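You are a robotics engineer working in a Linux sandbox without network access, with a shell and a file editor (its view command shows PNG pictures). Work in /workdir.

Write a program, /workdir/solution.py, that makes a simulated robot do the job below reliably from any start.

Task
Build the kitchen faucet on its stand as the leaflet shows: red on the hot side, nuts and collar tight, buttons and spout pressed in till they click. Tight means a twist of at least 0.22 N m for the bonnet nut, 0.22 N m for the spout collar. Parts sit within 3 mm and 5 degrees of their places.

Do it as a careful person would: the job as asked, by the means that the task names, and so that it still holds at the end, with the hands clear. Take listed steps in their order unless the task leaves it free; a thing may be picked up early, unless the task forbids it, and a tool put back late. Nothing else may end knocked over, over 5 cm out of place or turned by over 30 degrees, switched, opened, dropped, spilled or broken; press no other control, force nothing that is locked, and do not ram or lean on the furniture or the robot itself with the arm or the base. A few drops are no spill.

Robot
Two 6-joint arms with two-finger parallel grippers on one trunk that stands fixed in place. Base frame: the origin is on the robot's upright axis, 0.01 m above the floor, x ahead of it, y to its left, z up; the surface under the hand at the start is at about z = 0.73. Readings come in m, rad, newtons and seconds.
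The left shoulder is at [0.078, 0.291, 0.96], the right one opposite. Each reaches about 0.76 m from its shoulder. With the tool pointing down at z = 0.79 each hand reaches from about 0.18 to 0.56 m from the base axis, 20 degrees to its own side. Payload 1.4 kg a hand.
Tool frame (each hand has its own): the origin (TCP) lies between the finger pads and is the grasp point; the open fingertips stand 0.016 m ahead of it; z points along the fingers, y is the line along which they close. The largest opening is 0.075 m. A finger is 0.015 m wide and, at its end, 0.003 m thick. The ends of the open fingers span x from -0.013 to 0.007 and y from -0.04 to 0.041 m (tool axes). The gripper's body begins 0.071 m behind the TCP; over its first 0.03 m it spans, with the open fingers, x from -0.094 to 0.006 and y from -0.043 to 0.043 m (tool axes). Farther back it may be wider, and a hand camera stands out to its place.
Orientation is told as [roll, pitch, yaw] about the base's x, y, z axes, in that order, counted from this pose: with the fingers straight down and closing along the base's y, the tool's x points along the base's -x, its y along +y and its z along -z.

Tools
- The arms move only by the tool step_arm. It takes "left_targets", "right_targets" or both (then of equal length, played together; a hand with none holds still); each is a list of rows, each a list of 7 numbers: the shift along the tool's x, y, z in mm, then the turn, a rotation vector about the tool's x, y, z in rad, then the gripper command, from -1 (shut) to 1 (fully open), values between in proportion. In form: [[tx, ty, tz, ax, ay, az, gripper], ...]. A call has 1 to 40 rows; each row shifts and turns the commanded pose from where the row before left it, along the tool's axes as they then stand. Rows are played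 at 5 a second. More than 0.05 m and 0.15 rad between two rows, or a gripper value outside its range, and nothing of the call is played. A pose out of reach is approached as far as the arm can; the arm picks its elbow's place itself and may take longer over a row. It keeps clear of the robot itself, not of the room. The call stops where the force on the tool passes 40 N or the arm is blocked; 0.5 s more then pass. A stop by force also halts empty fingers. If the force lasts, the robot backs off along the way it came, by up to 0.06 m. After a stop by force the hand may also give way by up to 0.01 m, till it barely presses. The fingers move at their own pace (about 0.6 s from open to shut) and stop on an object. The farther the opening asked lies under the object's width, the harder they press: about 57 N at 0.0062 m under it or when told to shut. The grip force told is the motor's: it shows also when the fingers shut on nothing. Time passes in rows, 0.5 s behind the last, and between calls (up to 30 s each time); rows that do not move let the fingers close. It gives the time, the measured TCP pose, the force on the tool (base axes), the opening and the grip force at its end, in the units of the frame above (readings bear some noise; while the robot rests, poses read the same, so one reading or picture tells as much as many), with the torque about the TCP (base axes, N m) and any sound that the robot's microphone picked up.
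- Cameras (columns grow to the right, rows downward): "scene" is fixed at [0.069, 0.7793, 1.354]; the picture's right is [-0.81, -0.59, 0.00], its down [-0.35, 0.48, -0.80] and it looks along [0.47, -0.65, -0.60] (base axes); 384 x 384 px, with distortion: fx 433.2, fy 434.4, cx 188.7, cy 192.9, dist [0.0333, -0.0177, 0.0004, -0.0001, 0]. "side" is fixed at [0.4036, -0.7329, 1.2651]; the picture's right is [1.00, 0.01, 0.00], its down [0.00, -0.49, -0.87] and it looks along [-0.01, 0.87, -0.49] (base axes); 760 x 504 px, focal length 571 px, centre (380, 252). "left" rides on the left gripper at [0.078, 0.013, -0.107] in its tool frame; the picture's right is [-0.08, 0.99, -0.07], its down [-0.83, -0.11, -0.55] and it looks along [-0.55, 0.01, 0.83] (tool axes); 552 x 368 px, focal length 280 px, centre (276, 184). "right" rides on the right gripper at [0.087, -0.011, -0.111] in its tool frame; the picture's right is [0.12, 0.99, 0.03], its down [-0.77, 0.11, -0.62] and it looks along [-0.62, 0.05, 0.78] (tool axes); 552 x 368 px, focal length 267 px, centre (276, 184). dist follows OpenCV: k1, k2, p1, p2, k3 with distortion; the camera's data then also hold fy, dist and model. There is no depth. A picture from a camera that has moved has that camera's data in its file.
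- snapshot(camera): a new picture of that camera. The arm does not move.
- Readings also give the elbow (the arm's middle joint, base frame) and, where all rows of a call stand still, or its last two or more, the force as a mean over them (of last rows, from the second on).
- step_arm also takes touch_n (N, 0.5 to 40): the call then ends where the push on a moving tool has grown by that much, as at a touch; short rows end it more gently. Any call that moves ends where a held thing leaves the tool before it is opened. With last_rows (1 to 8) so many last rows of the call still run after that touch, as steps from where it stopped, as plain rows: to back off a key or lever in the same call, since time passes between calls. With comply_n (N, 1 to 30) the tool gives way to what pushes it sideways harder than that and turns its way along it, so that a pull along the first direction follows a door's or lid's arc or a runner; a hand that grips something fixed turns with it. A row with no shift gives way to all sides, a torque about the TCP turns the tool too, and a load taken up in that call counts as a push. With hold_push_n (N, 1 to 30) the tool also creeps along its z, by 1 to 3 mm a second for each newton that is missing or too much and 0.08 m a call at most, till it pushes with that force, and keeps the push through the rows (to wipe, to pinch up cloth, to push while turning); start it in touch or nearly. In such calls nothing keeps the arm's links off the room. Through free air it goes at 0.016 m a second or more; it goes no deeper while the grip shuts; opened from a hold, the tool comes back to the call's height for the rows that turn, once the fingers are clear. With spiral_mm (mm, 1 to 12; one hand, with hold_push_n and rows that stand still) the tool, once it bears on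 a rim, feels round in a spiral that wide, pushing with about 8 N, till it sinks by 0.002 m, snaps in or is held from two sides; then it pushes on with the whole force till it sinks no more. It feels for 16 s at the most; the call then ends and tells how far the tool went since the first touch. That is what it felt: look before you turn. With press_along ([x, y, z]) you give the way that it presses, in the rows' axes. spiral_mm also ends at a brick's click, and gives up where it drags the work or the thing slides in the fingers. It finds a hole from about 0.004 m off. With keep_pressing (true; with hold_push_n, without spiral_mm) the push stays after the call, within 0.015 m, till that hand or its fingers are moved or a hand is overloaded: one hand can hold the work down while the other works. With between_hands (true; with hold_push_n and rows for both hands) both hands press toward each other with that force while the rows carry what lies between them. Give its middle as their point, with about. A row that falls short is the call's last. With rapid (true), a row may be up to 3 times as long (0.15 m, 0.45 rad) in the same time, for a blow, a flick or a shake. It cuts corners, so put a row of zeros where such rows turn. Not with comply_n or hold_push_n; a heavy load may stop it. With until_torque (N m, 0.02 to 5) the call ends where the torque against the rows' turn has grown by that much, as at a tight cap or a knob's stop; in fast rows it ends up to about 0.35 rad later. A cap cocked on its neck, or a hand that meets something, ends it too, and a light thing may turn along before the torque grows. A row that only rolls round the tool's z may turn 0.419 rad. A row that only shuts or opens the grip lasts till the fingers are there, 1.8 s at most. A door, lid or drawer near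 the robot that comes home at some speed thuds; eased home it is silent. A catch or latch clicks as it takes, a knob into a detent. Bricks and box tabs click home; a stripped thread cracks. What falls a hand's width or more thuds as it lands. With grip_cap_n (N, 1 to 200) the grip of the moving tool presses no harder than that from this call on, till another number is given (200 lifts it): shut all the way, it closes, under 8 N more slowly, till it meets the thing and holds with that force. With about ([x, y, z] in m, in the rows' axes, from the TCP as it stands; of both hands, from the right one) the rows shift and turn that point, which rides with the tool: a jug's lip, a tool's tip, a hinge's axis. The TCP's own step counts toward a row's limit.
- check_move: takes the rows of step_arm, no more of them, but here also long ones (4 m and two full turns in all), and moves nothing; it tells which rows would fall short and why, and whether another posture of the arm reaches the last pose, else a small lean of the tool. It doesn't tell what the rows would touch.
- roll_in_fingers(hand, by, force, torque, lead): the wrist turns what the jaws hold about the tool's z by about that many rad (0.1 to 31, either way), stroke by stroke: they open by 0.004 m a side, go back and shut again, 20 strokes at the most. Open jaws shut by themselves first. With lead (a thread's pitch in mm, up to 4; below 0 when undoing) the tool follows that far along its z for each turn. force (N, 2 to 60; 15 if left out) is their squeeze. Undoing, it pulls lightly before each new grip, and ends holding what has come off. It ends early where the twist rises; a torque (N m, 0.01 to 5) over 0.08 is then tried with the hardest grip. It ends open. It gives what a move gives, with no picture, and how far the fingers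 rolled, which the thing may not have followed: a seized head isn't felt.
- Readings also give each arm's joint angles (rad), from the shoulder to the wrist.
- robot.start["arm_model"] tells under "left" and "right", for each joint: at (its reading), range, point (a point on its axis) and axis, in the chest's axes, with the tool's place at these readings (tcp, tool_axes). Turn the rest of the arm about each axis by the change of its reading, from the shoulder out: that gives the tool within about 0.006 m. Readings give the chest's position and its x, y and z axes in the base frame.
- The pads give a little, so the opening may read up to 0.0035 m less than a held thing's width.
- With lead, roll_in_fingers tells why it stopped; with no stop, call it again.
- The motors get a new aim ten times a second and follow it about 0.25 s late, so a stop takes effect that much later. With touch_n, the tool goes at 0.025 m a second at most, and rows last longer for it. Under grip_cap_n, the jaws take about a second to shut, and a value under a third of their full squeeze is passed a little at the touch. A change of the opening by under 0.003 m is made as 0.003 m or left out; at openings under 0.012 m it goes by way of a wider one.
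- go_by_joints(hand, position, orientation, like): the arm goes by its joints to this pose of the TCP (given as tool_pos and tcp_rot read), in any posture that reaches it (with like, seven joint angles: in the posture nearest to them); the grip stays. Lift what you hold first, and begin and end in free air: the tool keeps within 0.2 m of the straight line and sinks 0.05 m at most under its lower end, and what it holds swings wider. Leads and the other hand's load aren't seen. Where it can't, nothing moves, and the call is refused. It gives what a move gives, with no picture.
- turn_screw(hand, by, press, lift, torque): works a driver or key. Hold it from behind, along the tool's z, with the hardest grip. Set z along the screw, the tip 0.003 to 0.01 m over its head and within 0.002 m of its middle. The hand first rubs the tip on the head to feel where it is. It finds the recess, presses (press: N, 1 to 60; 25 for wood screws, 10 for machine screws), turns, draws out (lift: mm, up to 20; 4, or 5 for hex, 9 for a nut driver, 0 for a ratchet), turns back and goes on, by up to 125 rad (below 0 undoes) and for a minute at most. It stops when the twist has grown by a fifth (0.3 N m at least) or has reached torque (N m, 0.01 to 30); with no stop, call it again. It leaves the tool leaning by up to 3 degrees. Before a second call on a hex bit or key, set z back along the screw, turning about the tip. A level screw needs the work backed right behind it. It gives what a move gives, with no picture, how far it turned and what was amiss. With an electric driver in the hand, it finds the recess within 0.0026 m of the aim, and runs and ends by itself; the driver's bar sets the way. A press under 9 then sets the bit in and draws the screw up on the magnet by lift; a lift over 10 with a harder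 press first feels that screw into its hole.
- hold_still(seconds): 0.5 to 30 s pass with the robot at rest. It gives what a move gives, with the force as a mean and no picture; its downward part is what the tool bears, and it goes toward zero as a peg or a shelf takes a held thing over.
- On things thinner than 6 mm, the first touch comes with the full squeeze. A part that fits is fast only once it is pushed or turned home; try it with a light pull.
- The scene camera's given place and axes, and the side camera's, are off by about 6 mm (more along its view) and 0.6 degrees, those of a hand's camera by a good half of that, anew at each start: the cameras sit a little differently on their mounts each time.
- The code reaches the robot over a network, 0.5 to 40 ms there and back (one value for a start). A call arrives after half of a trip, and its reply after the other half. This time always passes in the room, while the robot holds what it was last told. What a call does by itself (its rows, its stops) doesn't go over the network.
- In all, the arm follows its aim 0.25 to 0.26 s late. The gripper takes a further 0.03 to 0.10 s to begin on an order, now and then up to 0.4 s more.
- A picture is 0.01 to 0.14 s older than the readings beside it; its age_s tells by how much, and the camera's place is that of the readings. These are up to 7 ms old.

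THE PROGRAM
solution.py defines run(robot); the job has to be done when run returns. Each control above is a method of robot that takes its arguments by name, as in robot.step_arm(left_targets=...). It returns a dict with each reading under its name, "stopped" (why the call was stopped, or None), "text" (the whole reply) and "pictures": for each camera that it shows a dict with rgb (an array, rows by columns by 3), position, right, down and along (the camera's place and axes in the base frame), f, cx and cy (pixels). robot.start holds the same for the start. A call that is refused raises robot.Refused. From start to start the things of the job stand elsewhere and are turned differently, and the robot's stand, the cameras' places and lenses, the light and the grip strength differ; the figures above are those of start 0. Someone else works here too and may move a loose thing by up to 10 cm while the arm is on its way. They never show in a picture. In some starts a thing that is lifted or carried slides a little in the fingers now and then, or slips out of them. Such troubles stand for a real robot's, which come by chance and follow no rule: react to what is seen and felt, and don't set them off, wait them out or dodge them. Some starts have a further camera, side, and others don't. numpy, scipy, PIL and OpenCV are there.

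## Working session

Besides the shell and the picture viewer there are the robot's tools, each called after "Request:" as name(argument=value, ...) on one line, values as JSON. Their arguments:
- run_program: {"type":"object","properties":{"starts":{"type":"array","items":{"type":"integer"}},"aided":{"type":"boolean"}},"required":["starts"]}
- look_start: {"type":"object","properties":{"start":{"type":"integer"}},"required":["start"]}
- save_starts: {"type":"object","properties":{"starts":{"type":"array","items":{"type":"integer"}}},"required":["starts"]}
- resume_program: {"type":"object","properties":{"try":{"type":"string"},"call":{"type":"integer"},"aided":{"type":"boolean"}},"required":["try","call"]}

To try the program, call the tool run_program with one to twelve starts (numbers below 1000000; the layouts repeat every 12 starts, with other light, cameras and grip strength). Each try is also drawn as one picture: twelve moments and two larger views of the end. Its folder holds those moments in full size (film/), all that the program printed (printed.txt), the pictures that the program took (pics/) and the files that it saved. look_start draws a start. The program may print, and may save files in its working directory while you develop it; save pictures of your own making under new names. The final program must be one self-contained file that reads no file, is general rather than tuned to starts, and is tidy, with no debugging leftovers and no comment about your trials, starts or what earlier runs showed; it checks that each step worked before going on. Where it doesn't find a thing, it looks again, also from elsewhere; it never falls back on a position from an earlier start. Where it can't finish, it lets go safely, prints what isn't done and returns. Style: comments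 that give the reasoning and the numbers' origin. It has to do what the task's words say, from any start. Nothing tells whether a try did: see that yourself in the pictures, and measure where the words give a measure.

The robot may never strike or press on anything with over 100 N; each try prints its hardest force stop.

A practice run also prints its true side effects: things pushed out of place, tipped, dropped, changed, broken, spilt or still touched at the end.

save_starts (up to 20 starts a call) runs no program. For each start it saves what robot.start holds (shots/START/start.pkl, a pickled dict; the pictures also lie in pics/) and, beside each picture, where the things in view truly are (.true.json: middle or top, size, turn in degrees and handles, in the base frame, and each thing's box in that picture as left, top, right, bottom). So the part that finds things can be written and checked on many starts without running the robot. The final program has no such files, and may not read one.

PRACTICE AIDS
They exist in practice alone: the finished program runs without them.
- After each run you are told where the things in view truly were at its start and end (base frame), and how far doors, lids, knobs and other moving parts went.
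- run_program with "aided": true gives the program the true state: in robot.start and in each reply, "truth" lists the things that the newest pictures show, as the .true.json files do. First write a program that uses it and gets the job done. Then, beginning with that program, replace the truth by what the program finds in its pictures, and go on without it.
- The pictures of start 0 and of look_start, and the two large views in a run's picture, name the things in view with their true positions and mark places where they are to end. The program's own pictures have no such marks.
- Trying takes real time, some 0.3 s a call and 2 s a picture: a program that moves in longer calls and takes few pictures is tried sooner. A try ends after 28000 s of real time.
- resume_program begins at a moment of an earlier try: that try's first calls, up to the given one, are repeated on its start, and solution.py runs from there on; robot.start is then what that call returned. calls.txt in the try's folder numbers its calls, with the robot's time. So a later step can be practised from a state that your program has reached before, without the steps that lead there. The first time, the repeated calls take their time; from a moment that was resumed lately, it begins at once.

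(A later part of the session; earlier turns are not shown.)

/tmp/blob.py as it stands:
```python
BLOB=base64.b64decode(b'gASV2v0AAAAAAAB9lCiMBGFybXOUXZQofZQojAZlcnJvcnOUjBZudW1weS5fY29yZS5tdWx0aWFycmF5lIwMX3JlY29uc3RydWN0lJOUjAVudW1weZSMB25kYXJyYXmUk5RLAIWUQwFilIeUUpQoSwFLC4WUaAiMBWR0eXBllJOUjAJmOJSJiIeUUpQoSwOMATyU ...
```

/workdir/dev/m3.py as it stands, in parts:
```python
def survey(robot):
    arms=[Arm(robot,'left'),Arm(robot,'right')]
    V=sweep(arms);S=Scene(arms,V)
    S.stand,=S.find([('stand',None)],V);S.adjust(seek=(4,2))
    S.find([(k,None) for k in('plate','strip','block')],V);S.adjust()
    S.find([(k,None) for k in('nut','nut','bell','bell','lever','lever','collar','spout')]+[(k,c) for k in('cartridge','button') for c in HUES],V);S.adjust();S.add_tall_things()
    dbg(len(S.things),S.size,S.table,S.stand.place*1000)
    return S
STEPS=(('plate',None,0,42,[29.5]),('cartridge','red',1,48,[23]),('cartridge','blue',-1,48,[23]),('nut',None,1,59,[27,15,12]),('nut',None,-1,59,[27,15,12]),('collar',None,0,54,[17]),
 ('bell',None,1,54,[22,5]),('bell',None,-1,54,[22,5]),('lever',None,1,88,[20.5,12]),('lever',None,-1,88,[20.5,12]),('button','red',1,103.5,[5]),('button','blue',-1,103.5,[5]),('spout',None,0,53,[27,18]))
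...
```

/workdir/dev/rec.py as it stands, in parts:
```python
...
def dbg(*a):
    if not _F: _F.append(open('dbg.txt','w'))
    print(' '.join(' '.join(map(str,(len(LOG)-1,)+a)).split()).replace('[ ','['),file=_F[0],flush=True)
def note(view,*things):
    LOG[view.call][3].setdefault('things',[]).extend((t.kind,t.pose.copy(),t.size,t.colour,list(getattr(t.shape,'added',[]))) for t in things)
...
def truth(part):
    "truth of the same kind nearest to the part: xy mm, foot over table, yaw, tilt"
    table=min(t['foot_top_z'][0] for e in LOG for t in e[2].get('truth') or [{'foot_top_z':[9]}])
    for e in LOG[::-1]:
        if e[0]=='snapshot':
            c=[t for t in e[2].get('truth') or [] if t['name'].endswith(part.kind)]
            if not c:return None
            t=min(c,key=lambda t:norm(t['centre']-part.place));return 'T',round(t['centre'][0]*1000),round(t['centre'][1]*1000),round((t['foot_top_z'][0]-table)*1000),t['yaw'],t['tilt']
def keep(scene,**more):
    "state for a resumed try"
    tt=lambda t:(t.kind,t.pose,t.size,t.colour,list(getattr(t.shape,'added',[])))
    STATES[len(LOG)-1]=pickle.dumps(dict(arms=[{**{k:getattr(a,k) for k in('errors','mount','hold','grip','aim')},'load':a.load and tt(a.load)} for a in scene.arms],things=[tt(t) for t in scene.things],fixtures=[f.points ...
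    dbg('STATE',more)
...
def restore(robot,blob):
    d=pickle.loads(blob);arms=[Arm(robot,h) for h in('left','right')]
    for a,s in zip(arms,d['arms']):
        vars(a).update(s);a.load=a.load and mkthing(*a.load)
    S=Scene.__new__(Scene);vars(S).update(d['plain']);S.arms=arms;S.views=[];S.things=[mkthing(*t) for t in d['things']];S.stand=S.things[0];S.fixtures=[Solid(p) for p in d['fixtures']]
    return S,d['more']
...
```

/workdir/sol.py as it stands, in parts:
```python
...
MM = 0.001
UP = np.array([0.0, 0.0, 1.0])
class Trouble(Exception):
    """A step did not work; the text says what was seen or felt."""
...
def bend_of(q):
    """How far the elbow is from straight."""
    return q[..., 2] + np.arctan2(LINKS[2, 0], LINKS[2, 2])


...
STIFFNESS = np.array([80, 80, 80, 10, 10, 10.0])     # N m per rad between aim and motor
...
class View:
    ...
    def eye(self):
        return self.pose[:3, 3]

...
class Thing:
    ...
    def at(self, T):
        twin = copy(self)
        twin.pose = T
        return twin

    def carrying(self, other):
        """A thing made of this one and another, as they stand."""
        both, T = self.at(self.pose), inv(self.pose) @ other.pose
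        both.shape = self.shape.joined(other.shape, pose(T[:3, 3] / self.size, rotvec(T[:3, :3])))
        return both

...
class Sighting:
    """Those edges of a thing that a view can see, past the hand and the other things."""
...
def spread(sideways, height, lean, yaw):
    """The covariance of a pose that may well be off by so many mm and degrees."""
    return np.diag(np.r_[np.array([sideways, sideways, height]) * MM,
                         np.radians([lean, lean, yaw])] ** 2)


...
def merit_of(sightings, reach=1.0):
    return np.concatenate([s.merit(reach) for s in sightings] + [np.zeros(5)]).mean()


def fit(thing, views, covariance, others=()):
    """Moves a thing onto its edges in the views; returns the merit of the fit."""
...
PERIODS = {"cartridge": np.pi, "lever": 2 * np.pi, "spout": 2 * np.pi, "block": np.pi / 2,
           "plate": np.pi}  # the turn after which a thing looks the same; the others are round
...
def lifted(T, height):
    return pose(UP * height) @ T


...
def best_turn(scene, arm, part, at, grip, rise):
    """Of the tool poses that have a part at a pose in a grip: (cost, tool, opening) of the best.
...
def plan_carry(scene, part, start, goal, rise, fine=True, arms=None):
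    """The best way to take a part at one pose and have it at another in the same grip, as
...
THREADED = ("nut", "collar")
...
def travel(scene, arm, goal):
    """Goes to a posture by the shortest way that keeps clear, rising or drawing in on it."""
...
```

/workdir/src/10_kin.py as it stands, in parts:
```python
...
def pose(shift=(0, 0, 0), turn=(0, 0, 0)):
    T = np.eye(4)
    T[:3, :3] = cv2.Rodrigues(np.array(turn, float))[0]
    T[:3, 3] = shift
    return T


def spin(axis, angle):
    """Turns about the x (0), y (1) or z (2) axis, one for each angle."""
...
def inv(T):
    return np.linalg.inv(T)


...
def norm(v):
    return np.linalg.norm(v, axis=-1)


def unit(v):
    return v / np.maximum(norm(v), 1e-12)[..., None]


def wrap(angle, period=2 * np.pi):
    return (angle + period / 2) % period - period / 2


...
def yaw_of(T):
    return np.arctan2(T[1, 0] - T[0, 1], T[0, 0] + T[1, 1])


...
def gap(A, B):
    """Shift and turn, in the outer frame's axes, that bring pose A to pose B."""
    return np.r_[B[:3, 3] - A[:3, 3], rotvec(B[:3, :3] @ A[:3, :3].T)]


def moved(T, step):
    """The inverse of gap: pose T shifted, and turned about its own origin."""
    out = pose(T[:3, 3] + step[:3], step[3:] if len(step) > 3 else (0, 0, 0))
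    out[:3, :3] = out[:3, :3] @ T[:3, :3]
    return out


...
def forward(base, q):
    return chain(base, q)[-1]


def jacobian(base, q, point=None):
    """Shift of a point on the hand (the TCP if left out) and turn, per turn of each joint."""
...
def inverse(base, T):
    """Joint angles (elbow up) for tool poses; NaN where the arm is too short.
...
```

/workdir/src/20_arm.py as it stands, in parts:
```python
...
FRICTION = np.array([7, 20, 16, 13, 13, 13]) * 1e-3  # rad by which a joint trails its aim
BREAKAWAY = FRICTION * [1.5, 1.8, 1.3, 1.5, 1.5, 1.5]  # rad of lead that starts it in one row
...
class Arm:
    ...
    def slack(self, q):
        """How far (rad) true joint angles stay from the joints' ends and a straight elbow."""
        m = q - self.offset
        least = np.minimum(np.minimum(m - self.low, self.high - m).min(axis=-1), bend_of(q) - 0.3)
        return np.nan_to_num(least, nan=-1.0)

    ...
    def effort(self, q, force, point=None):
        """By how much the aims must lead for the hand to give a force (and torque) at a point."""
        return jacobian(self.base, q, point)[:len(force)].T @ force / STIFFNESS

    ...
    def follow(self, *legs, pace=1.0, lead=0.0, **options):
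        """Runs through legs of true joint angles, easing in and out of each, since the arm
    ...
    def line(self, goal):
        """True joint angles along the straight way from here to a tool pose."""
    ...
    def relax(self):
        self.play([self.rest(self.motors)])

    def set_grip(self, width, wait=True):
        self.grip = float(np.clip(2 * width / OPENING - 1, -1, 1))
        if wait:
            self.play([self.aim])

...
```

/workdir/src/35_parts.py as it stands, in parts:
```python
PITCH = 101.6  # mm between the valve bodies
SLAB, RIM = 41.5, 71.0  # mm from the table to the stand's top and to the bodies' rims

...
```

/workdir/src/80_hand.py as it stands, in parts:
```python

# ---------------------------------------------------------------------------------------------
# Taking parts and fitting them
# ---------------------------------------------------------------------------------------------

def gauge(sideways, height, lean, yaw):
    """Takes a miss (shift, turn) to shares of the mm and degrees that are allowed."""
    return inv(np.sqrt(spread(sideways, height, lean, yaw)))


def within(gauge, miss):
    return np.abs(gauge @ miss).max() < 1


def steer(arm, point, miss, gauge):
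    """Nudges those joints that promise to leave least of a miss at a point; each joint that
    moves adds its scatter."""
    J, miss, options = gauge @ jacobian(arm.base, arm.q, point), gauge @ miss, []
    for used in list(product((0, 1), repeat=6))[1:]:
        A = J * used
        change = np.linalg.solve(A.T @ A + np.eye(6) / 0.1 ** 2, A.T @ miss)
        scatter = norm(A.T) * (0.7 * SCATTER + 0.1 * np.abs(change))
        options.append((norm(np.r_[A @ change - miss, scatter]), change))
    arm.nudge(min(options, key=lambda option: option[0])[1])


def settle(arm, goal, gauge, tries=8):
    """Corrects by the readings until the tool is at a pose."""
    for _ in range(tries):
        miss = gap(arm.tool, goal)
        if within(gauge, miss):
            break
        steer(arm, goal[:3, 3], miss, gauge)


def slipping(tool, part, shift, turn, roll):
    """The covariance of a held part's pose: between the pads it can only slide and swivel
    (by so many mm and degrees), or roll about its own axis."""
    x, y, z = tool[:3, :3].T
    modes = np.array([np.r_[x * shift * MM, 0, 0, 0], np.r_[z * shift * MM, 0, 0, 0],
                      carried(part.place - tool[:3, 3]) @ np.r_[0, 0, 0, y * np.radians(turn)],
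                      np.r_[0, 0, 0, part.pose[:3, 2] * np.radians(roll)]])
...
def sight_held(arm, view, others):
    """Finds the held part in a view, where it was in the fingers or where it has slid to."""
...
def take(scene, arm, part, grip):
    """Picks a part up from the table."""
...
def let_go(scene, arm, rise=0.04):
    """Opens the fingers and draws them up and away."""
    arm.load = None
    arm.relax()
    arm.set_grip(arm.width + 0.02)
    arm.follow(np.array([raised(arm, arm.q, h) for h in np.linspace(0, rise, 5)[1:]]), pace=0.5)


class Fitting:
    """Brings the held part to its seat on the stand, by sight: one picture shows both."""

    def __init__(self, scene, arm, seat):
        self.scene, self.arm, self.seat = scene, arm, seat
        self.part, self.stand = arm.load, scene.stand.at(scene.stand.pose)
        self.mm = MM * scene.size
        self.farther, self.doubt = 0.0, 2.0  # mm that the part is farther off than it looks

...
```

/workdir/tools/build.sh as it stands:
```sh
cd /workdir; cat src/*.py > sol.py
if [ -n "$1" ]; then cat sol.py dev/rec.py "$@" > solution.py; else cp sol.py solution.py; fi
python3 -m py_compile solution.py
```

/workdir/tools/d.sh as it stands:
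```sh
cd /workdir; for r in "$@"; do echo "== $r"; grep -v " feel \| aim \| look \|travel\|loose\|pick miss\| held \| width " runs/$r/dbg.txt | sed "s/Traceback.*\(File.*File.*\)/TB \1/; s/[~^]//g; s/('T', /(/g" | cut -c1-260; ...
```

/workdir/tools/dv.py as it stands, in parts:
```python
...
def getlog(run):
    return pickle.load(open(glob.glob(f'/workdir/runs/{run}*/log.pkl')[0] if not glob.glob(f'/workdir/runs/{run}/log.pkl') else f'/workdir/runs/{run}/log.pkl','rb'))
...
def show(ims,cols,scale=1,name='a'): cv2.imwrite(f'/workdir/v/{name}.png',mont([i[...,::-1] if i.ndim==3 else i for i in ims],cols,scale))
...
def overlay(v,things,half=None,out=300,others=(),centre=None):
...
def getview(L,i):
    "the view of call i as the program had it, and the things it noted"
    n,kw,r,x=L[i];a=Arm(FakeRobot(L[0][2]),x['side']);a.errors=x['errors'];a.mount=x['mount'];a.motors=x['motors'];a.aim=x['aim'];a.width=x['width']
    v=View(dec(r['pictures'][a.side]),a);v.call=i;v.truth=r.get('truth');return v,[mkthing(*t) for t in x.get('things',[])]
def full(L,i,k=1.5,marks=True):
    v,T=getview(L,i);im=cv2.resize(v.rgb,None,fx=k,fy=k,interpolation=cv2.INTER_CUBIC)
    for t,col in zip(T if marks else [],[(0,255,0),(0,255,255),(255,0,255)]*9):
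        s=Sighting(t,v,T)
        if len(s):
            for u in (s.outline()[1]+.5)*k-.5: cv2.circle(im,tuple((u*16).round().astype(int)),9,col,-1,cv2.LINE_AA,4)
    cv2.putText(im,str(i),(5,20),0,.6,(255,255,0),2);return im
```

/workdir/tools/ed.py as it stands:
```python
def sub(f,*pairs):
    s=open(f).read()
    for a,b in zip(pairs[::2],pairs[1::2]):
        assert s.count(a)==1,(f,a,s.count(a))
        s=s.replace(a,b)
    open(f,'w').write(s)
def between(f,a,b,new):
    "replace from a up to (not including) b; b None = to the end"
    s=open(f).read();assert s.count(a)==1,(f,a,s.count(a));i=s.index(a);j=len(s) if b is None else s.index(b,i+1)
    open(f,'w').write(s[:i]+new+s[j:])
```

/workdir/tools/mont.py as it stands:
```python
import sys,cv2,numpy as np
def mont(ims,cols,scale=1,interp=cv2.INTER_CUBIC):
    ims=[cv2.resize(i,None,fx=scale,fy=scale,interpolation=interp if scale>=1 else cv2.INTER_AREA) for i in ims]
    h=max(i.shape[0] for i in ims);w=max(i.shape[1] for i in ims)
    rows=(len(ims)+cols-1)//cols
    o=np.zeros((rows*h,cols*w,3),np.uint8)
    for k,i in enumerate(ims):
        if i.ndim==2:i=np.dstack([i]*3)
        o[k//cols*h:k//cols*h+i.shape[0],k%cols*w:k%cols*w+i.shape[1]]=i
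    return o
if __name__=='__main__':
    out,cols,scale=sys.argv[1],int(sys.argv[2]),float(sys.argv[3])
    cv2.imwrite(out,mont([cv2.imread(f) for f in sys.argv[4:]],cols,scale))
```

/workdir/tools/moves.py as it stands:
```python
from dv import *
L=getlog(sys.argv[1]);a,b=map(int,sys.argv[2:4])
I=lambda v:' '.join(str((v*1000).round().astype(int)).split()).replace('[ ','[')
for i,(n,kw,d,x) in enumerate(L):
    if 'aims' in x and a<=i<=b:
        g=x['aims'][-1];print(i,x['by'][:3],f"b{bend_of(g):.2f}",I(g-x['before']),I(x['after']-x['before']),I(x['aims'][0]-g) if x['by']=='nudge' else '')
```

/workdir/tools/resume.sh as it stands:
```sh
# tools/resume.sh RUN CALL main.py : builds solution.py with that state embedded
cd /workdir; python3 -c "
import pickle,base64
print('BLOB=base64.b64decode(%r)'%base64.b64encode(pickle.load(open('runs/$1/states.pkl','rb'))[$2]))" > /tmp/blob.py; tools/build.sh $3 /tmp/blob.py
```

View /workdir/v/a.png

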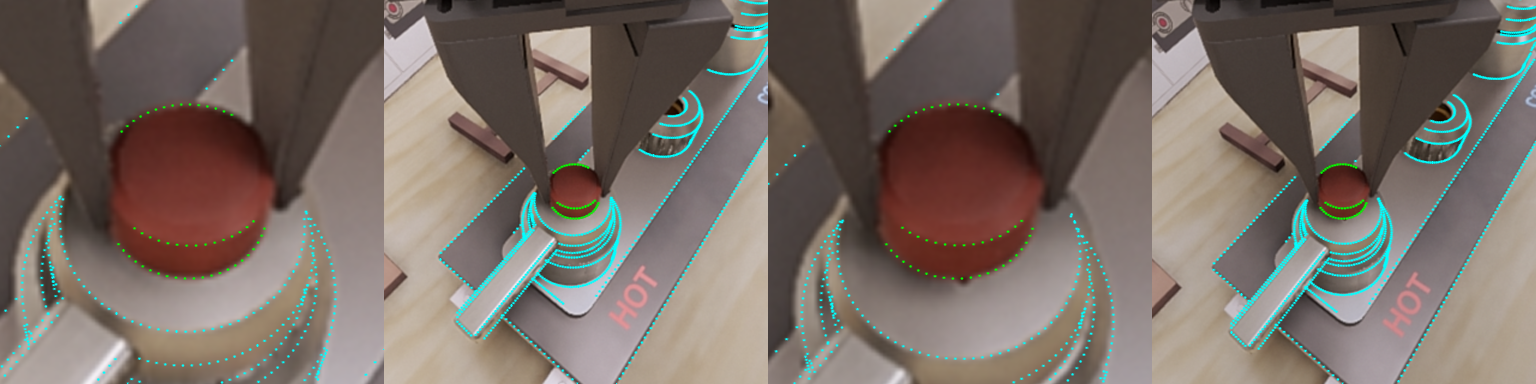

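```bash
cd /workdir && PYTHONPATH=tools python3 - <<'E'
from ed import *
f='src/80_hand.py'
between(f,'class Fitting:',None,'')
sub('src/35_parts.py','SLAB, RIM = 41.5, 71.0','SLAB, RIM = 42.0, 72.0')
open('src/85_fitting.py','w').write('''# ---------------------------------------------------------------------------------------------
# Fitting a part to the stand
# ---------------------------------------------------------------------------------------------

# Heights of a part's underside (mm over the table), found by touch: when it is home, when it
# clears all that is built, and at each edge on which it can come to rest between the two.
HEIGHTS = {"plate": (SLAB, RIM, [RIM]), "cartridge": (48, RIM, [RIM]),
           "nut": (59, 109, [88, 73.5]), "collar": (54, RIM, [RIM]), "bell": (54, 109, [77, 58]),
           "lever": (87.7, 109, [109, 101]), "button": (103.5, 109, [109]),
           "spout": (53, 80, [80, RIM])}
PUSHED = ("cartridge", "button", "spout")
THREAD = 5  # mm that a nut or collar stands above its seat before it is turned


class Seat:
    """A part's place on the stand: on the side +1 or -1 of its middle (0)."""

    def __init__(self, scene, kind, colour, side):
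        self.scene, self.kind, self.colour = scene, kind, colour
        home, clear, edges = HEIGHTS[kind]
        self.clear, self.edges = clear - home, np.array(edges) - home
        self.on_stand = pose(np.array([0, side * PITCH, home]) * MM * scene.size,
                             UP * side * np.pi / 2 * (kind == "lever"))  # levers point outward
        self.pose = scene.stand.pose @ self.on_stand
        self.rise = (self.clear + 13) * MM


class Fitting:
    """Brings a held part to its seat, by sight (one picture shows both) and then by feel.

    Heights are in mm above the seat."""

    def __init__(self, seat, arm, grip):
        self.seat, self.arm, self.grip = seat, arm, grip
        self.built = seat.scene.stand
        self.part, self.stand = arm.load, self.built.at(self.built.pose)
        self.mm = MM * self.part.size
        self.farther, self.doubt = 1.0, 1.2  # mm that the part is farther off than it looks

    def goal(self, height):
        """The part's pose at a height, in the nearest of its equal turns."""
        T = self.stand.pose @ self.seat.on_stand @ pose(UP * height * self.mm)
        turn, period = yaw_of(inv(T) @ self.part.pose), PERIODS.get(self.part.kind)
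        return T @ spin(2, turn - wrap(turn, period) if period else turn)

    @property
    def height(self):
        return (inv(self.goal(0)) @ self.part.pose)[2, 3] / self.mm

    def sight_stand(self, view):
        """The readings place the stand only to some millimetres, and differently by posture."""
        anew = self.built.at(self.built.pose)
        fit(anew, [view], spread(3, 2.5, 0.6, 0.4), [self.part])
        merit, self.stand = max([(fit(stand, [view], spread(1.3, 1, 0.4, 0.3), [self.part]), stand)
                                 for stand in (self.stand, anew)], key=first)
        return merit

    def look(self):
        view = self.arm.look()
        merit = sight_held(self.arm, view, [self.stand])
        stand_merit = self.sight_stand(view)
        note(view, self.part, self.stand)
        self.sight = unit(self.part.place - view.eye)
        self.part.pose = moved(self.part.pose, self.sight * self.farther * MM)
        self.hold = inv(view.tool) @ self.part.pose
        dbg(f'  look {merit:.2f} {stand_merit:.2f} h {self.height:.1f}', gap(self.part.pose, self.goal(self.height))[:2] * 1000, (gap(self.part.pose, self.goal(self.height))[3:] * 1000).astype(int))

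    def move(self, height, pace=0.5):
        self.arm.follow(self.arm.line(self.goal(height) @ inv(self.hold)), pace=pace)
        self.look()

    def arc(self):
        """The part's shift and turn as the shoulder alone lifts it, and the shoulder's turn,
        per metre of height. One joint moves much more truly than six."""
        way = jacobian(self.arm.base, self.arm.q, self.part.place)[:, 1]
        return way / way[2], np.eye(6)[1] / way[2]

    def aim(self, edge):
        """Holds the part where the shoulder alone will lower it past an edge."""
        play = 0.9 if self.part.kind in ("nut", "bell", "lever") else 0.55
        for _ in range(10):
            arc = self.arc()[0]
            miss = gap(self.part.pose, self.goal(edge)) + arc * 5 * MM
            allowed = gauge(play, 3, 1.2, 0.3 if self.part.kind == "plate" else 1.5) \\
                @ (np.eye(6) - np.outer(arc * [1, 1, 0, 1, 1, 1], np.eye(6)[2]))
            if within(allowed, miss):
                return
            if within(gauge(7, 7, 3, 3), miss):
                steer(self.arm, self.part.place, miss, allowed)
                self.look()
            else:
                self.move(edge + 7)

    def dip(self, height):
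        """Lowers the part toward a height with the shoulder alone."""
        arm, turn = self.arm, self.arc()[1] * (height - self.height) * self.mm
        rest = arm.rest(arm.motors)
        arm.play([rest + t * turn + lead * np.sign(turn) for t in np.linspace(0.2, 1, 5)
                  for lead in (BREAKAWAY, FRICTION / 2)])
        self.look()

    def touched(self, edge):
        """The part rests on an edge, so its height is known, and with that the one thing that
        a picture tells badly: how far off it is."""
        slope = self.doubt * self.sight[2]
        farther = self.doubt * slope / (slope ** 2 + 1) * np.clip(edge - self.height, -2, 2)
        self.farther, self.doubt = self.farther + farther, self.doubt / np.hypot(slope, 1)
        self.part.pose = moved(self.part.pose, self.sight * farther * MM)
        self.hold = inv(self.arm.tool) @ self.part.pose

    def feel(self, force=2.5, strokes=16):
        """Slides the part to and fro under a light push, mostly along the line of sight; True
        once it sinks. The wrist does it in single pulses, whose lead follows from how far the
        last ones got."""
        arm, kind, middle = self.arm, self.part.kind, self.goal(self.height)
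        along, start, q = unit(self.sight * [1, 1, 0]), arm.motors, arm.q
        down = arm.effort(q, -UP * force, self.part.place)
        down[1] = FRICTION[1] + max(down[1], -4 * MM * self.arc()[1][1])
        twist = 0.06 * (kind in ("cartridge", "lever"))  # these are keyed
        J = jacobian(arm.base, q, self.part.place)[[0, 1, 5]] * [0, 0, 0, 1, 1, 1]
        J[2] *= kind in PERIODS
        leads = np.full((2, 6), 0.025 + 0.012 * force) * [1, 1, 1, 1, 1, 0.4]
        for k in range(strokes):
            spoke = 1.8 * along * np.cos(2.75 * k) + 0.9 * np.cross(UP, along) * np.sin(2.75 * k)
            goal = moved(middle, np.r_[spoke * (1 + k / 25) * MM, UP * twist * np.sin(1.1 * k)])
            miss = gap(forward(arm.base, q + arm.motors - start) @ self.hold, goal)
            dbg('   feel', (miss - gap(middle, goal))[[0, 1, 2, 5]] * 1000, (leads[:, 3:].ravel() * 1000).astype(int))
            if miss[2] > 2.5 * MM:
                break
            change, before = np.linalg.pinv(J) @ miss[[0, 1, 5]], arm.motors
            used = np.array([change < -0.0015, change > 0.0015])
            rest = arm.rest(np.r_[start[:3], before[3:]]) + down
            arm.play([rest + 2 * change + np.diff(leads * used, axis=0)[0], rest + change])
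            lack = (change - arm.motors + before) * np.sign(change)
            leads = np.clip(leads + used * np.clip(1.5 * lack, -0.015, 0.015), 0.015, 0.13)
        self.look()
        return miss[2] > 1.5 * MM

    def press(self, force):
        arm = self.arm
        rest, lead = arm.rest(arm.motors), arm.effort(arm.q, -UP * force, self.part.place)
        arm.play([rest + lead * t for t in np.linspace(0, 1, 9)[1:]])
        arm.relax()
        self.look()
        dbg('PRESS', force, round(self.height, 1), truth(self.part))

    def pass_edge(self, edge):
        """True if the part gets past an edge. A push fit goes no farther by itself, so there
        only a push tells."""
        past = edge - min(3, 0.55 * edge)
        if self.height > edge + 9:
            self.move(edge + 3)
        for felt in range(3):
            if self.height > past:
                self.dip(edge - 7)
                dbg('DIP', edge, round(self.height - edge, 1), round(self.farther, 1), truth(self.part))
            if self.height > past and self.part.kind in PUSHED and edge == self.seat.edges[-1]:
                self.press(24)
            if self.height < past or felt == 2:
                break
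            if not felt:
                self.touched(edge)
            sunk = self.feel()
            dbg('FELT', edge, round(self.height - edge, 1), round(self.farther, 1), truth(self.part))
            if not sunk:
                break
        return self.height < past

    def enter(self):
        """Gets the part past the edges on which it may come to rest."""
        seat = self.seat
        self.look()
        if seat.clear > seat.edges[0]:
            settle(self.arm, self.goal(seat.clear + 8) @ inv(self.hold), gauge(2, 6, 1.5, 3), 3)
        for _ in range(4):
            self.aim(seat.edges[0])
            if all(self.pass_edge(edge) for edge in seat.edges):
                return
            self.move(seat.edges[0] + 8)
        raise Trouble(f"the {self.part} does not go on")

    def home(self):
        """Takes the part the rest of the way down, or as far as its thread."""
        pushed, end = self.part.kind in PUSHED, THREAD * (self.part.kind in THREADED)
        if not pushed and self.height > end + 6:
            self.move(end - 2, pace=0.3)
        for force in (30, 38, 38, 38) if pushed else (8, 12, 18, 24):
            self.press(force)
            if self.height < end + 2.2:
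                return
            self.feel(6, 6)
        raise Trouble(f"the {self.part} sticks {self.height - end:.0f} mm short of its seat")

    def sight_fitted(self, height):
        """Looks at the part on its seat's axis, where its height is all that is open."""
        view = self.arm.look()
        self.part.pose = self.goal(height)
        self.sight_stand(view)
        heights = np.arange(-2, 9)
        wholes = [self.stand.carrying(self.part.at(self.goal(height))) for height in heights]
        best = np.argmax([fit(whole, [view], spread(0.7, 0.7, 0.2, 0.2)) for whole in wholes])
        self.stand.pose = wholes[best].pose
        self.part.pose = self.goal(heights[best])
        merit = merit_of([Sighting(self.part, view, [self.stand])], 1.5)
        note(view, self.part, self.stand); dbg(f'  fitted {merit:.2f} h {self.height:.0f}', truth(self.part))
        return merit

    def stroke(self):
        """Takes the part anew and turns it clockwise as far as the wrist goes. True if it
        resists: turning on would roll the fingers off it."""
        arm = self.arm
        arm.relax()
        arm.set_grip(self.grip.width + 0.012)
        turns = spin(2, np.arange(-31, 32) * 0.1 + arm.q[0])

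        def tools():
            axis = self.goal(np.clip(self.height, 0, THREAD))
            return axis @ spin(2, -yaw_of(axis)) @ turns @ self.grip.tool

        q = inverse(arm.base, tools())
        runs = ndimage.label(arm.slack(q) > 0.15)[0]
        now = np.nanargmin(np.where(runs, norm(q - arm.q), np.nan))
        end, begin = np.flatnonzero(runs == runs[now])[[0, -1]]
        arm.follow(q[now:begin + 1])
        self.sight_fitted(self.height)
        settle(arm, tools()[begin], gauge(1.5, 2, 1.5, 5), 4)
        arm.set_grip(0, grip_cap_n=30)  # enough for the stop to feel 0.2 N m before it slips
        try:
            arm.follow(inverse(arm.base, tools()[end:begin + 1][::-1]), until_torque=0.17,
                       lead=arm.effort(arm.q, -UP * 3) * [1, 1, 1, 0, 0, 0])
        except Trouble:
            dbg('STOP', arm.width, gap(self.part.pose, arm.tool @ inv(self.grip.tool))[:3] * 1000)
            return True
        return False

    def bears_torque(self):
        """Twists the part with 0.6 N m, of which the wrist's friction takes 0.15 at most."""
        arm = self.arm
        off = gap(self.part.pose, arm.tool @ inv(self.grip.tool))
        if norm(off[:2]) > 4.5 * MM or abs(arm.width - self.grip.width) > 4 * MM:
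            return False
        arm.set_grip(0, grip_cap_n=200)
        start, lead = arm.motors, arm.effort(arm.q, np.r_[0, 0, 0, -UP * 0.6])
        arm.play([start + lead * t for t in (0.2, 0.4, 0.6, 0.8, 1, 1, 1, 1)])
        dbg('TORQUE', (arm.motors - start) * 1000, lead[5] * 1000)
        return abs(arm.motors[5] - start[5]) < 0.25 * abs(lead[5])

    def tighten(self):
        """The thread has three turns; a stroke makes about half of one."""
        self.arm.load = None
        for _ in range(16):
            if self.stroke() and (self.bears_torque() or self.bears_torque()):
                return
        raise Trouble(f"the {self.part} does not get tight")

''')
sub('src/20_arm.py','def set_grip(self, width, wait=True):','def set_grip(self, width, wait=True, **options):','            self.play([self.aim])','            self.play([self.aim], **options)')
sub('src/10_kin.py','def wrap(','def first(items):\n    return items[0]\n\n\ndef wrap(')
f='dev/m3.py'
between(f,'STEPS=',None,'''STEPS=(('plate',None,0),('cartridge','red',1),('cartridge','blue',-1),('nut',None,1),('nut',None,-1),('collar',None,0),('bell',None,1),('bell',None,-1),('lever',None,1),('lever',None,-1),('button','red',1),('button','blue',-1),('spout',None,0))
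def main(robot):
    if 'BLOB' in globals(): S,more=restore(robot,BLOB)
    else: S,more=survey(robot),dict(n=0)
    for n,(kind,colour,y) in list(enumerate(STEPS))[more['n']:]:
        keep(S,n=n);seat=Seat(S,kind,colour,y)
        c,arm,grip,part=min([(*plan_carry(S,t,t.pose,seat.pose,seat.rise),t) for t in S.things if (t.kind,t.colour)==(kind,colour)],key=lambda e:e[0]);dbg('PART',part,round(c,1),arm.side,round(np.degrees(grip.tilt)))
        take(S,arm,part,grip)
        tool=best_turn(S,arm,part,seat.pose,grip,seat.rise)[1]
        travel(S,arm,inverse(arm.base,lifted(tool@inv(grip.tool)@inv(arm.hold),seat.rise)))
        F=Fitting(seat,arm,grip);F.enter()
        try:F.home()
        except Trouble as t:dbg(t)
        if kind in THREADED:F.tighten()
        let_go(S,arm);F.sight_fitted(0);S.stand.shape=S.stand.carrying(part.at(seat.pose)).shape
''')
E
grep -n "first\b" src/*.py | grep -v "key=first" | cut -c1-110 | head -30; tools/resume.sh 020_start0 375 dev/m3.py
```

```text
src/10_kin.py:40:def first(items):
src/20_arm.py:90:        for first in range(0, len(aims), 40):
src/20_arm.py:91:            T = forward(self.base, np.array([self.aim, *aims[first:first + 40]]))
src/20_arm.py:96:            self.aim = aims[first + len(rows) - 1]
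src/55_calib.py:44:        first, second = np.partition(unlike, 1, axis=1)[:, :2].T
src/55_calib.py:46:        a = np.flatnonzero(mutual & (first < 0.6 * second) & (first < 0.1))
src/55_calib.py:65:        self.first = self.starts[-1]  # index of the first further unknown
src/55_calib.py:81:        so_far[:self.first] = np.concatenate([each.errors for each in self.arms + self.view
src/55_calib.py:87:        return step[self.first:]
src/55_calib.py:91:        first, ray_a, second, ray_b = rays
src/55_calib.py:93:        a = np.einsum("nij,nj->ni", poses[first, :3, :3], ray_a)
src/55_calib.py:95:        between = poses[second, :3, 3] - poses[first, :3, 3]
src/55_calib.py:101:        at = np.c_[6 * first[:, None] + np.arange(6), 6 * second[:, None] + np.arange(6)]
src/55_calib.py:109:    """A first calibration, from the wood's grain and whatever else two views share."""
src/60_find.py:79:        """The middles and yaws, best first, of three summits in a row."""
src/60_find.py:203:        first, ray_a, second, ray_b = self.rays
src/60_find.py:205:        a = np.einsum("nij,nj->ni", poses[first, :3, :3], ray_a)
src/60_find.py:207:        between, across = poses[second, :3, 3] - poses[first, :3, 3], np.cross(a, b)
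src/60_find.py:209:        spots = poses[first, :3, 3] + a * depth[:, None]
src/60_find.py:224:        seek: for the first rounds, how far (mm) to search for each thing in each view."""
src/60_find.py:230:        first, count = adjustment.first, len(adjustment.doubt)
src/60_find.py:248:                link[[2, 6, 0, 1, 5], first + np.r_[0, 1, 2 + 3 * n + np.arange(3)]] = 1
src/75_move.py:113:# Tool poses for the first sweep, as (reach, height, tilt, yaw, roll): above all that stand
```

Request:
resume_program(try="020_start0", call=557, aided=true)

```text
start 0: the program ran to its end; ended at 1282 s after 122 calls; force stops 0; side effects: none; picture: runs/023_start0/film.png
truly, at the start (base frame, m): deck plate middle [0.591, 0.14, 0.748], turned -79.0 degrees; hot cartridge middle [0.318, 0.411, 0.761], turned 73.0 degrees; trim bell middle [0.548, -0.078, 0.747], turned -118.0 degrees; faucet lever middle [0.342, 0.079, 0.738], turned 149.0 degrees; cold cartridge middle [0.525, 0.473, 0.761], turned -48.0 degrees; trim bell middle [0.397, -0.263, 0.747], turned 13.0 degrees; faucet lever middle [0.37, -0.053, 0.738], turned 108.0 degrees; bonnet nut middle [0.229, 0.372, 0.739], turned -168.0 degrees; hot button middle [0.532, 0.294, 0.736], turned -15.0 degrees; bonnet nut middle [0.386, 0.131, 0.739], turned -21.0 degrees; cold button middle [0.486, 0.432, 0.736], turned -110.0 degrees; spout collar middle [0.408, 0.36, 0.743], turned -81.0 degrees; gooseneck spout middle [0.637, -0.205, 0.821], turned -173.0 degrees
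truly, at the end (base frame, m): deck plate middle [0.475, 0.143, 0.778], turned -82.0 degrees; hot cartridge middle [0.463, 0.242, 0.808], turned 96.0 degrees; trim bell middle [0.464, 0.242, 0.8], turned -96.0 degrees; faucet lever middle [0.46, 0.268, 0.825], turned 96.0 degrees; cold cartridge middle [0.489, 0.042, 0.808], turned -82.0 degrees; trim bell middle [0.488, 0.042, 0.8], turned 46.0 degrees; faucet lever middle [0.492, 0.016, 0.824], turned -83.0 degrees; hot button middle [0.532, 0.294, 0.736], turned -15.0 degrees; bonnet nut middle [0.489, 0.042, 0.798], turned -80.0 degrees; cold button middle [0.486, 0.432, 0.736], turned -110.0 degrees; spout collar middle [0.476, 0.142, 0.797], turned -143.0 degrees; gooseneck spout middle [0.637, -0.205, 0.821], turned -173.0 degrees; leaflet middle [0.789, 0.292, 0.859], turned -74.0 degrees
the {arm.side} arm")
<run_path>.Trouble: there is no clear way for the left arm
```

```bash
cd /workdir && tools/d.sh $(ls runs | tail -1)
```

```text
== 023_start0
0 STATE {'n': 7}
0 PART bell 2.8 right 25
28 DIP 23 -8.6 1.0 (489, 41, 69, 46.0, 1)
32 DIP 4 -2.0 1.0 (489, 41, 56, 46.0, 1)
34 FELT 4 -3.9 -0.1 (488, 42, 54, 46.0, 0)
37 PRESS 8 0.6 (488, 42, 54, 46.0, 0)
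41 fitted 0.61 h 0 (488, 42, 54, 46.0, 0)
41 STATE {'n': 8}
41 PART lever 0.1 left 5
62 DIP 21.299999999999997 -7.3 1.0 (459, 268, 100, 98.0, 3)
64 DIP 13.299999999999997 -6.3 1.0 (459, 268, 92, 98.0, 3)
69 PRESS 8 1.3 (459, 268, 88, 97.0, 1)
73 fitted 0.59 h -2 (460, 268, 83, 96.0, 4)
73 STATE {'n': 9}
73 PART lever 3.9 left 20
108 DIP 13.299999999999997 -2.2 1.0 (491, 16, 98, -84.0, 2)
110 FELT 13.299999999999997 -12.7 -0.2 (491, 17, 85, -84.0, 3)
113 PRESS 8 5.5 (492, 16, 90, -84.0, 4)
118 PRESS 12 0.8 (492, 16, 83, -84.0, 5)
122 fitted 0.41 h -2 (492, 16, 83, -83.0, 5)
122 STATE {'n': 10}
122 PART red button 11.7 left 0
122 real s 255
```

```bash
cd /workdir && ./py tools/moves.py 023_start0 84 118 | cut -c1-100; awk '$1>=84 && $1<=108' runs/023_start0/dbg.txt | grep look | cut -d' ' -f1,6- | paste - - -; tail -2 runs/023_start0/dbg.txt | cut -c1-400 | head -1; grep travel runs/022_start0/dbg.txt | tail -2; sed -i "s/('button','red',1),('button','blue',-1),('spout',None,0))/('button','blue',-1),('spout',None,0),('button','red',1))/" dev/m3.py;  tools/resume.sh 020_start0 375 dev/m3.py
```

```text
85 fol b0.45 [257 -29 -397 435 677 2735] [254 -14 -409 441 675 2735] 
87 nud b0.44 [0 4 -2 -6 11 16] [0 24 -21 2 7 16] [0 36 0 -19 20 19]
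89 nud b0.41 [0 -11 -2 7 7 0] [0 0 -2 16 2 0] [0 -34 0 21 21 0]
91 nud b0.41 [0 -13 -2 -12 0 -16] [-1 0 2 -18 -2 -16] [0 -36 0 -19 -22 -19]
93 nud b0.41 [0 -16 -2 8 7 18] [0 2 -21 23 7 21] [0 -38 0 17 22 19]
95 nud b0.39 [0 -8 -2 -5 -1 -10] [0 12 -22 3 -4 -10] [0 40 0 0 -21 -19]
97 nud b0.37 [0 -13 -2 9 2 8] [0 6 -28 28 0 9] [0 0 0 15 0 18]
99 nud b0.34 [0 -1 -2 -1 2 -1] [0 24 -26 18 0 1] [0 38 0 13 0 0]
101 nud b0.32 [0 -15 -2 -5 2 -1] [-2 7 -63 29 0 0] [0 0 0 11 0 0]
103 fol b0.51 [1 -116 258 -152 -3 -8] [0 -72 225 -134 -1 -5] 
105 fol b0.52 [7 -48 40 -28 -18 -27] [3 0 2 -10 -7 -23] 
107 dip b0.48 [0 26 -2 -1 0 0] [-1 35 -46 26 5 0] 
109 fee b0.44 [0 32 6 -2 10 1] [-2 39 -28 9 12 0] 
111 pre b0.43 [0 45 23 -4 -15 2] [-2 14 -24 17 -2 0] 
112 rel b0.38 [0 -3 -2 0 1 0] [2 22 -68 47 2 0] 
114 fee b0.33 [0 53 17 -6 -3 2] [-2 48 -68 39 11 2] 
116 pre b0.28 [0 70 34 -14 -26 4] [-1 33 -63 41 -4 5] 
117 rel b0.18 [0 -3 -2 0 1 0] [0 8 -23 13 2 0] 
86 29.4 [1.3 1.8] [-5 -14 11]	88 23.2 [-2. 2.6] [-5 -9 -3]	90 23.1 [0.3 -0.3] [-34 -12 -24]
92 22.8 [-1.7 2.1] [-10 -12 12]	94 27.7 [-2. 1.1] [-15 -7 -10]	96 27.2 [-4. 2.8] [-11 -5 0]
98 32.2 [-3.3 2.3] [-9 -4 -7]	100 26.2 [-1.9 1.4] [-23 -20 -11]	102 39.2 [-7.1 5. ] [-4 -1 -5]
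104 16.5 [0.7 -0.6] [-27 -11 -20]	106 15.4 [0.8 0.7] [-22 -13 2]	108 11.1 [-0. 0.2] [-35 -20 0]
122 Traceback (most recent call last): File "solution.py", line 1877, in run try: main(Rec(robot)) ~~~~^^^^^^^^^^^^ File "solution.py", line 1895, in main take(S,arm,part,grip) ~~~~^^^^^^^^^^^^^^^^^ File "solution.py", line 1527, in take travel(scene, arm, raised(arm, inverse(arm.base, tool), 0.045)) ~~~~~~^^^^^^^^^^^^^^^^^^^^^^^^^^^^^^^^^^^^^^^^^^^^^^^^^^^^^^^^^ File "solution.py", line 1381, in 
113 travel left ((0, 1), (1, 8), (8, 8)) 0 [29.2 12.9]
126 travel left ((0, 2), (2, 8), (8, 8)) 0 [0.8 16. ]
```

Request:
resume_program(try="020_start0", call=557, aided=true)

```text
start 0: the program ran to its end; ended at 1281 s after 111 calls; force stops 0; side effects: none; picture: runs/024_start0/film.png
truly, at the start (base frame, m): deck plate middle [0.591, 0.14, 0.748], turned -79.0 degrees; hot cartridge middle [0.318, 0.411, 0.761], turned 73.0 degrees; trim bell middle [0.548, -0.078, 0.747], turned -118.0 degrees; faucet lever middle [0.342, 0.079, 0.738], turned 149.0 degrees; cold cartridge middle [0.525, 0.473, 0.761], turned -48.0 degrees; trim bell middle [0.397, -0.263, 0.747], turned 13.0 degrees; faucet lever middle [0.37, -0.053, 0.738], turned 108.0 degrees; bonnet nut middle [0.229, 0.372, 0.739], turned -168.0 degrees; hot button middle [0.532, 0.294, 0.736], turned -15.0 degrees; bonnet nut middle [0.386, 0.131, 0.739], turned -21.0 degrees; cold button middle [0.486, 0.432, 0.736], turned -110.0 degrees; spout collar middle [0.408, 0.36, 0.743], turned -81.0 degrees; gooseneck spout middle [0.637, -0.205, 0.821], turned -173.0 degrees
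truly, at the end (base frame, m): deck plate middle [0.475, 0.143, 0.778], turned -82.0 degrees; hot cartridge middle [0.463, 0.242, 0.808], turned 96.0 degrees; trim bell middle [0.464, 0.242, 0.8], turned -96.0 degrees; faucet lever middle [0.46, 0.268, 0.825], turned 96.0 degrees; cold cartridge middle [0.489, 0.042, 0.808], turned -82.0 degrees; trim bell middle [0.488, 0.041, 0.8], turned 46.0 degrees; faucet lever middle [0.491, 0.016, 0.825], turned -85.0 degrees; hot button middle [0.532, 0.294, 0.736], turned -15.0 degrees; bonnet nut middle [0.489, 0.042, 0.798], turned -80.0 degrees; cold button middle [0.492, 0.428, 0.736], turned -109.0 degrees; spout collar middle [0.476, 0.142, 0.797], turned -143.0 degrees; gooseneck spout middle [0.637, -0.205, 0.821], turned -173.0 degrees; leaflet middle [0.789, 0.292, 0.859], turned -74.0 degrees; empty faucet carton middle [0.732, 0.681, 0.765], turned -22.0 degrees
hand): the held thing left the tool; the commanded pose is now the measured one
```

```bash
cd /workdir && tools/d.sh $(ls runs | tail -1) | awk '/button/{f=1} f'
```

```text
99 PART blue button 2.0 left 20
111 real s 220
```

```bash
cd /workdir && awk '$1>=99' runs/024_start0/dbg.txt | grep -v Traceb | cut -c1-140; cat > /tmp/a.py <<'E'
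from dv import *
L=getlog('023_start0');v,_=getview(L,86);a=v.arm
I=lambda v:(v*1000).round().astype(int)
for i in list(range(55,70))+list(range(85,104)):
    n,kw,r,x=L[i]
    if 'aims' not in x:continue
    w=np.r_[r['left_wrist_force'],r['left_ft_torque']];m=x['after'];J=jacobian(pose(a.foot),m)
    print(i,x['by'][:3],f'{bend_of(m):.2f}',I(x['aims'][-1]-m),I(-J.T@w/STIFFNESS),w[:3],(np.array(r['left_tool_pos'])-forward(pose(a.foot),m)[:3,3])*1000)
L=getlog('024_start0');ims=[]
for i in [i for i,e in enumerate(L) if e[0]=='snapshot' and i>99][-2:]:
    v,T=getview(L,i);ims.append(overlay(v,T,half=80,out=384))
ims.append(cv2.imread(sorted(glob.glob('runs/024_start0/film/*'))[-1])[...,::-1])
show(ims,3)
E
./py /tmp/a.py
```

```text
99 fitted 0.45 h 1 ('T', 491, 16, 85, -85.0, 3)
99 STATE {'n': 10}
99 PART blue button 2.0 left 20
99 travel left ((0, 0), (0, 9), (9, 8)) 0 [30. 30.]
101 loose blue button 0.74 [4.4 0.2 -0.6 -1. 0.7 0. ]
107 loose blue button 0.56 [-0. 1.9 1.1 3.5 0.3 0.1]
107 pick miss [-1.5 1.4 -0.4 1.7 12. 0.7]
108 width 0.0204 0.0216940491759045
110 held 0.53 [0.4 -0.1 -0.9 0.2 7.7 -0.3]
110 travel left ((0, 2), (2, 8), (8, 8)) 0 [13.6 14.5]
111 >> step_arm ['stopped in row 6 (left hand): the held thing left the tool; the commanded pose is now the measured one']
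111 real s 220
55 fol 1.12 [ 1 -2 -3 -2  0  1] [-3 -3  0 15 -7  0] [ 0.6  0.4 -0.8] [ 0.  -0.   0.6]
57 nud 1.12 [ 2 -3 -1  7  0  0] [-2 -1  0  6 -4  3] [ 0.2  0.3 -0.3] [-0.1  0.4  0. ]
59 nud 1.12 [ 1 -3 -1  2  2 -2] [  0   1  -1 -15   3   1] [-0.6  0.2  0.4] [-0.4  0.2  0.2]
61 dip 1.12 [-1  7 -1 -1  2  0] [  0  -2  -3 -15   3  -7] [-0.6 -0.1 -0.2] [ 0.2  0.1 -0.1]
63 dip 1.12 [0 9 1 8 2 0] [ -1  -4 -10 -57   3 -12] [-2.6  0.5 -0.2] [-0.   0.3 -0.2]
65 fol 1.19 [  1  -2   8 -13  -3  -1] [ -3  13  14  47 -18  10] [2.2 0.3 1.9] [0.  0.1 0.2]
67 pre 1.19 [  2  35  23 -15 -15   0] [ -4  19   4 -60 -23  -7] [-1.9  1.1  4.5] [-0.3  0.5 -0.3]
68 rel 1.19 [ 0  0 -1  1  1  0] [  1  15   7 -18  -4  -4] [-0.5 -0.2  3.2] [-0.2 -0.1 -0.1]
85 fol 0.44 [  3 -15  12  -6   2   0] [ -1 -17 -14 -59   3   9] [-1.9  1.4 -2.3] [-0.3  0.5 -0.5]
87 nud 0.42 [  0 -20  19  -8   4   0] [ 1 -5 -2  2  2 -3] [ 0.  -0.3 -0.8] [-0.2  0.1 -0.2]
89 nud 0.41 [  0 -11   0  -9   5   0] [ -5 -11  -7 -18 -14   6] [ 0.   1.  -1.6] [ 0.  -0.1 -0.4]
91 nud 0.42 [  1 -13  -4   6   2   0] [  0 -11  -8 -23   2   6] [-0.8  0.6 -1.7] [-0.4 -0.1 -0.4]
93 nud 0.39 [  0 -18  19 -15   0  -3] [ -6  -2  -1   1 -19   0] [ 0.6  0.8 -0.3] [-0.4 -0.4  0. ]
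95 nud 0.37 [  0 -20  20  -8   3   0] [ 3  9  9 44  5 -6] [ 1.4 -1.3  1.2] [-0.3  0.3 -0.3]
97 nud 0.34 [  0 -19  26 -19   2  -1] [ -3  -3  -6 -53  -9   7] [-1.7  1.5 -0.2] [-0.1  0.6  0.8]
99 nud 0.32 [  0 -25  24 -19   2  -2] [  3 -10 -12 -77  10  14] [-2.8  1.2 -1. ] [-0.2  0.4 -0.2]
101 nud 0.26 [  2 -22  61 -34   2  -1] [ -3   1  -4 -60  -3   9] [-1.9  1.6  0.5] [0.4 0.5 0.3]
103 fol 0.48 [  1 -44  33 -18  -2  -3] [ -3  -4   4  68 -11  -9] [ 2.8 -1.  -1.2] [-0.   0.2  0.1]
```

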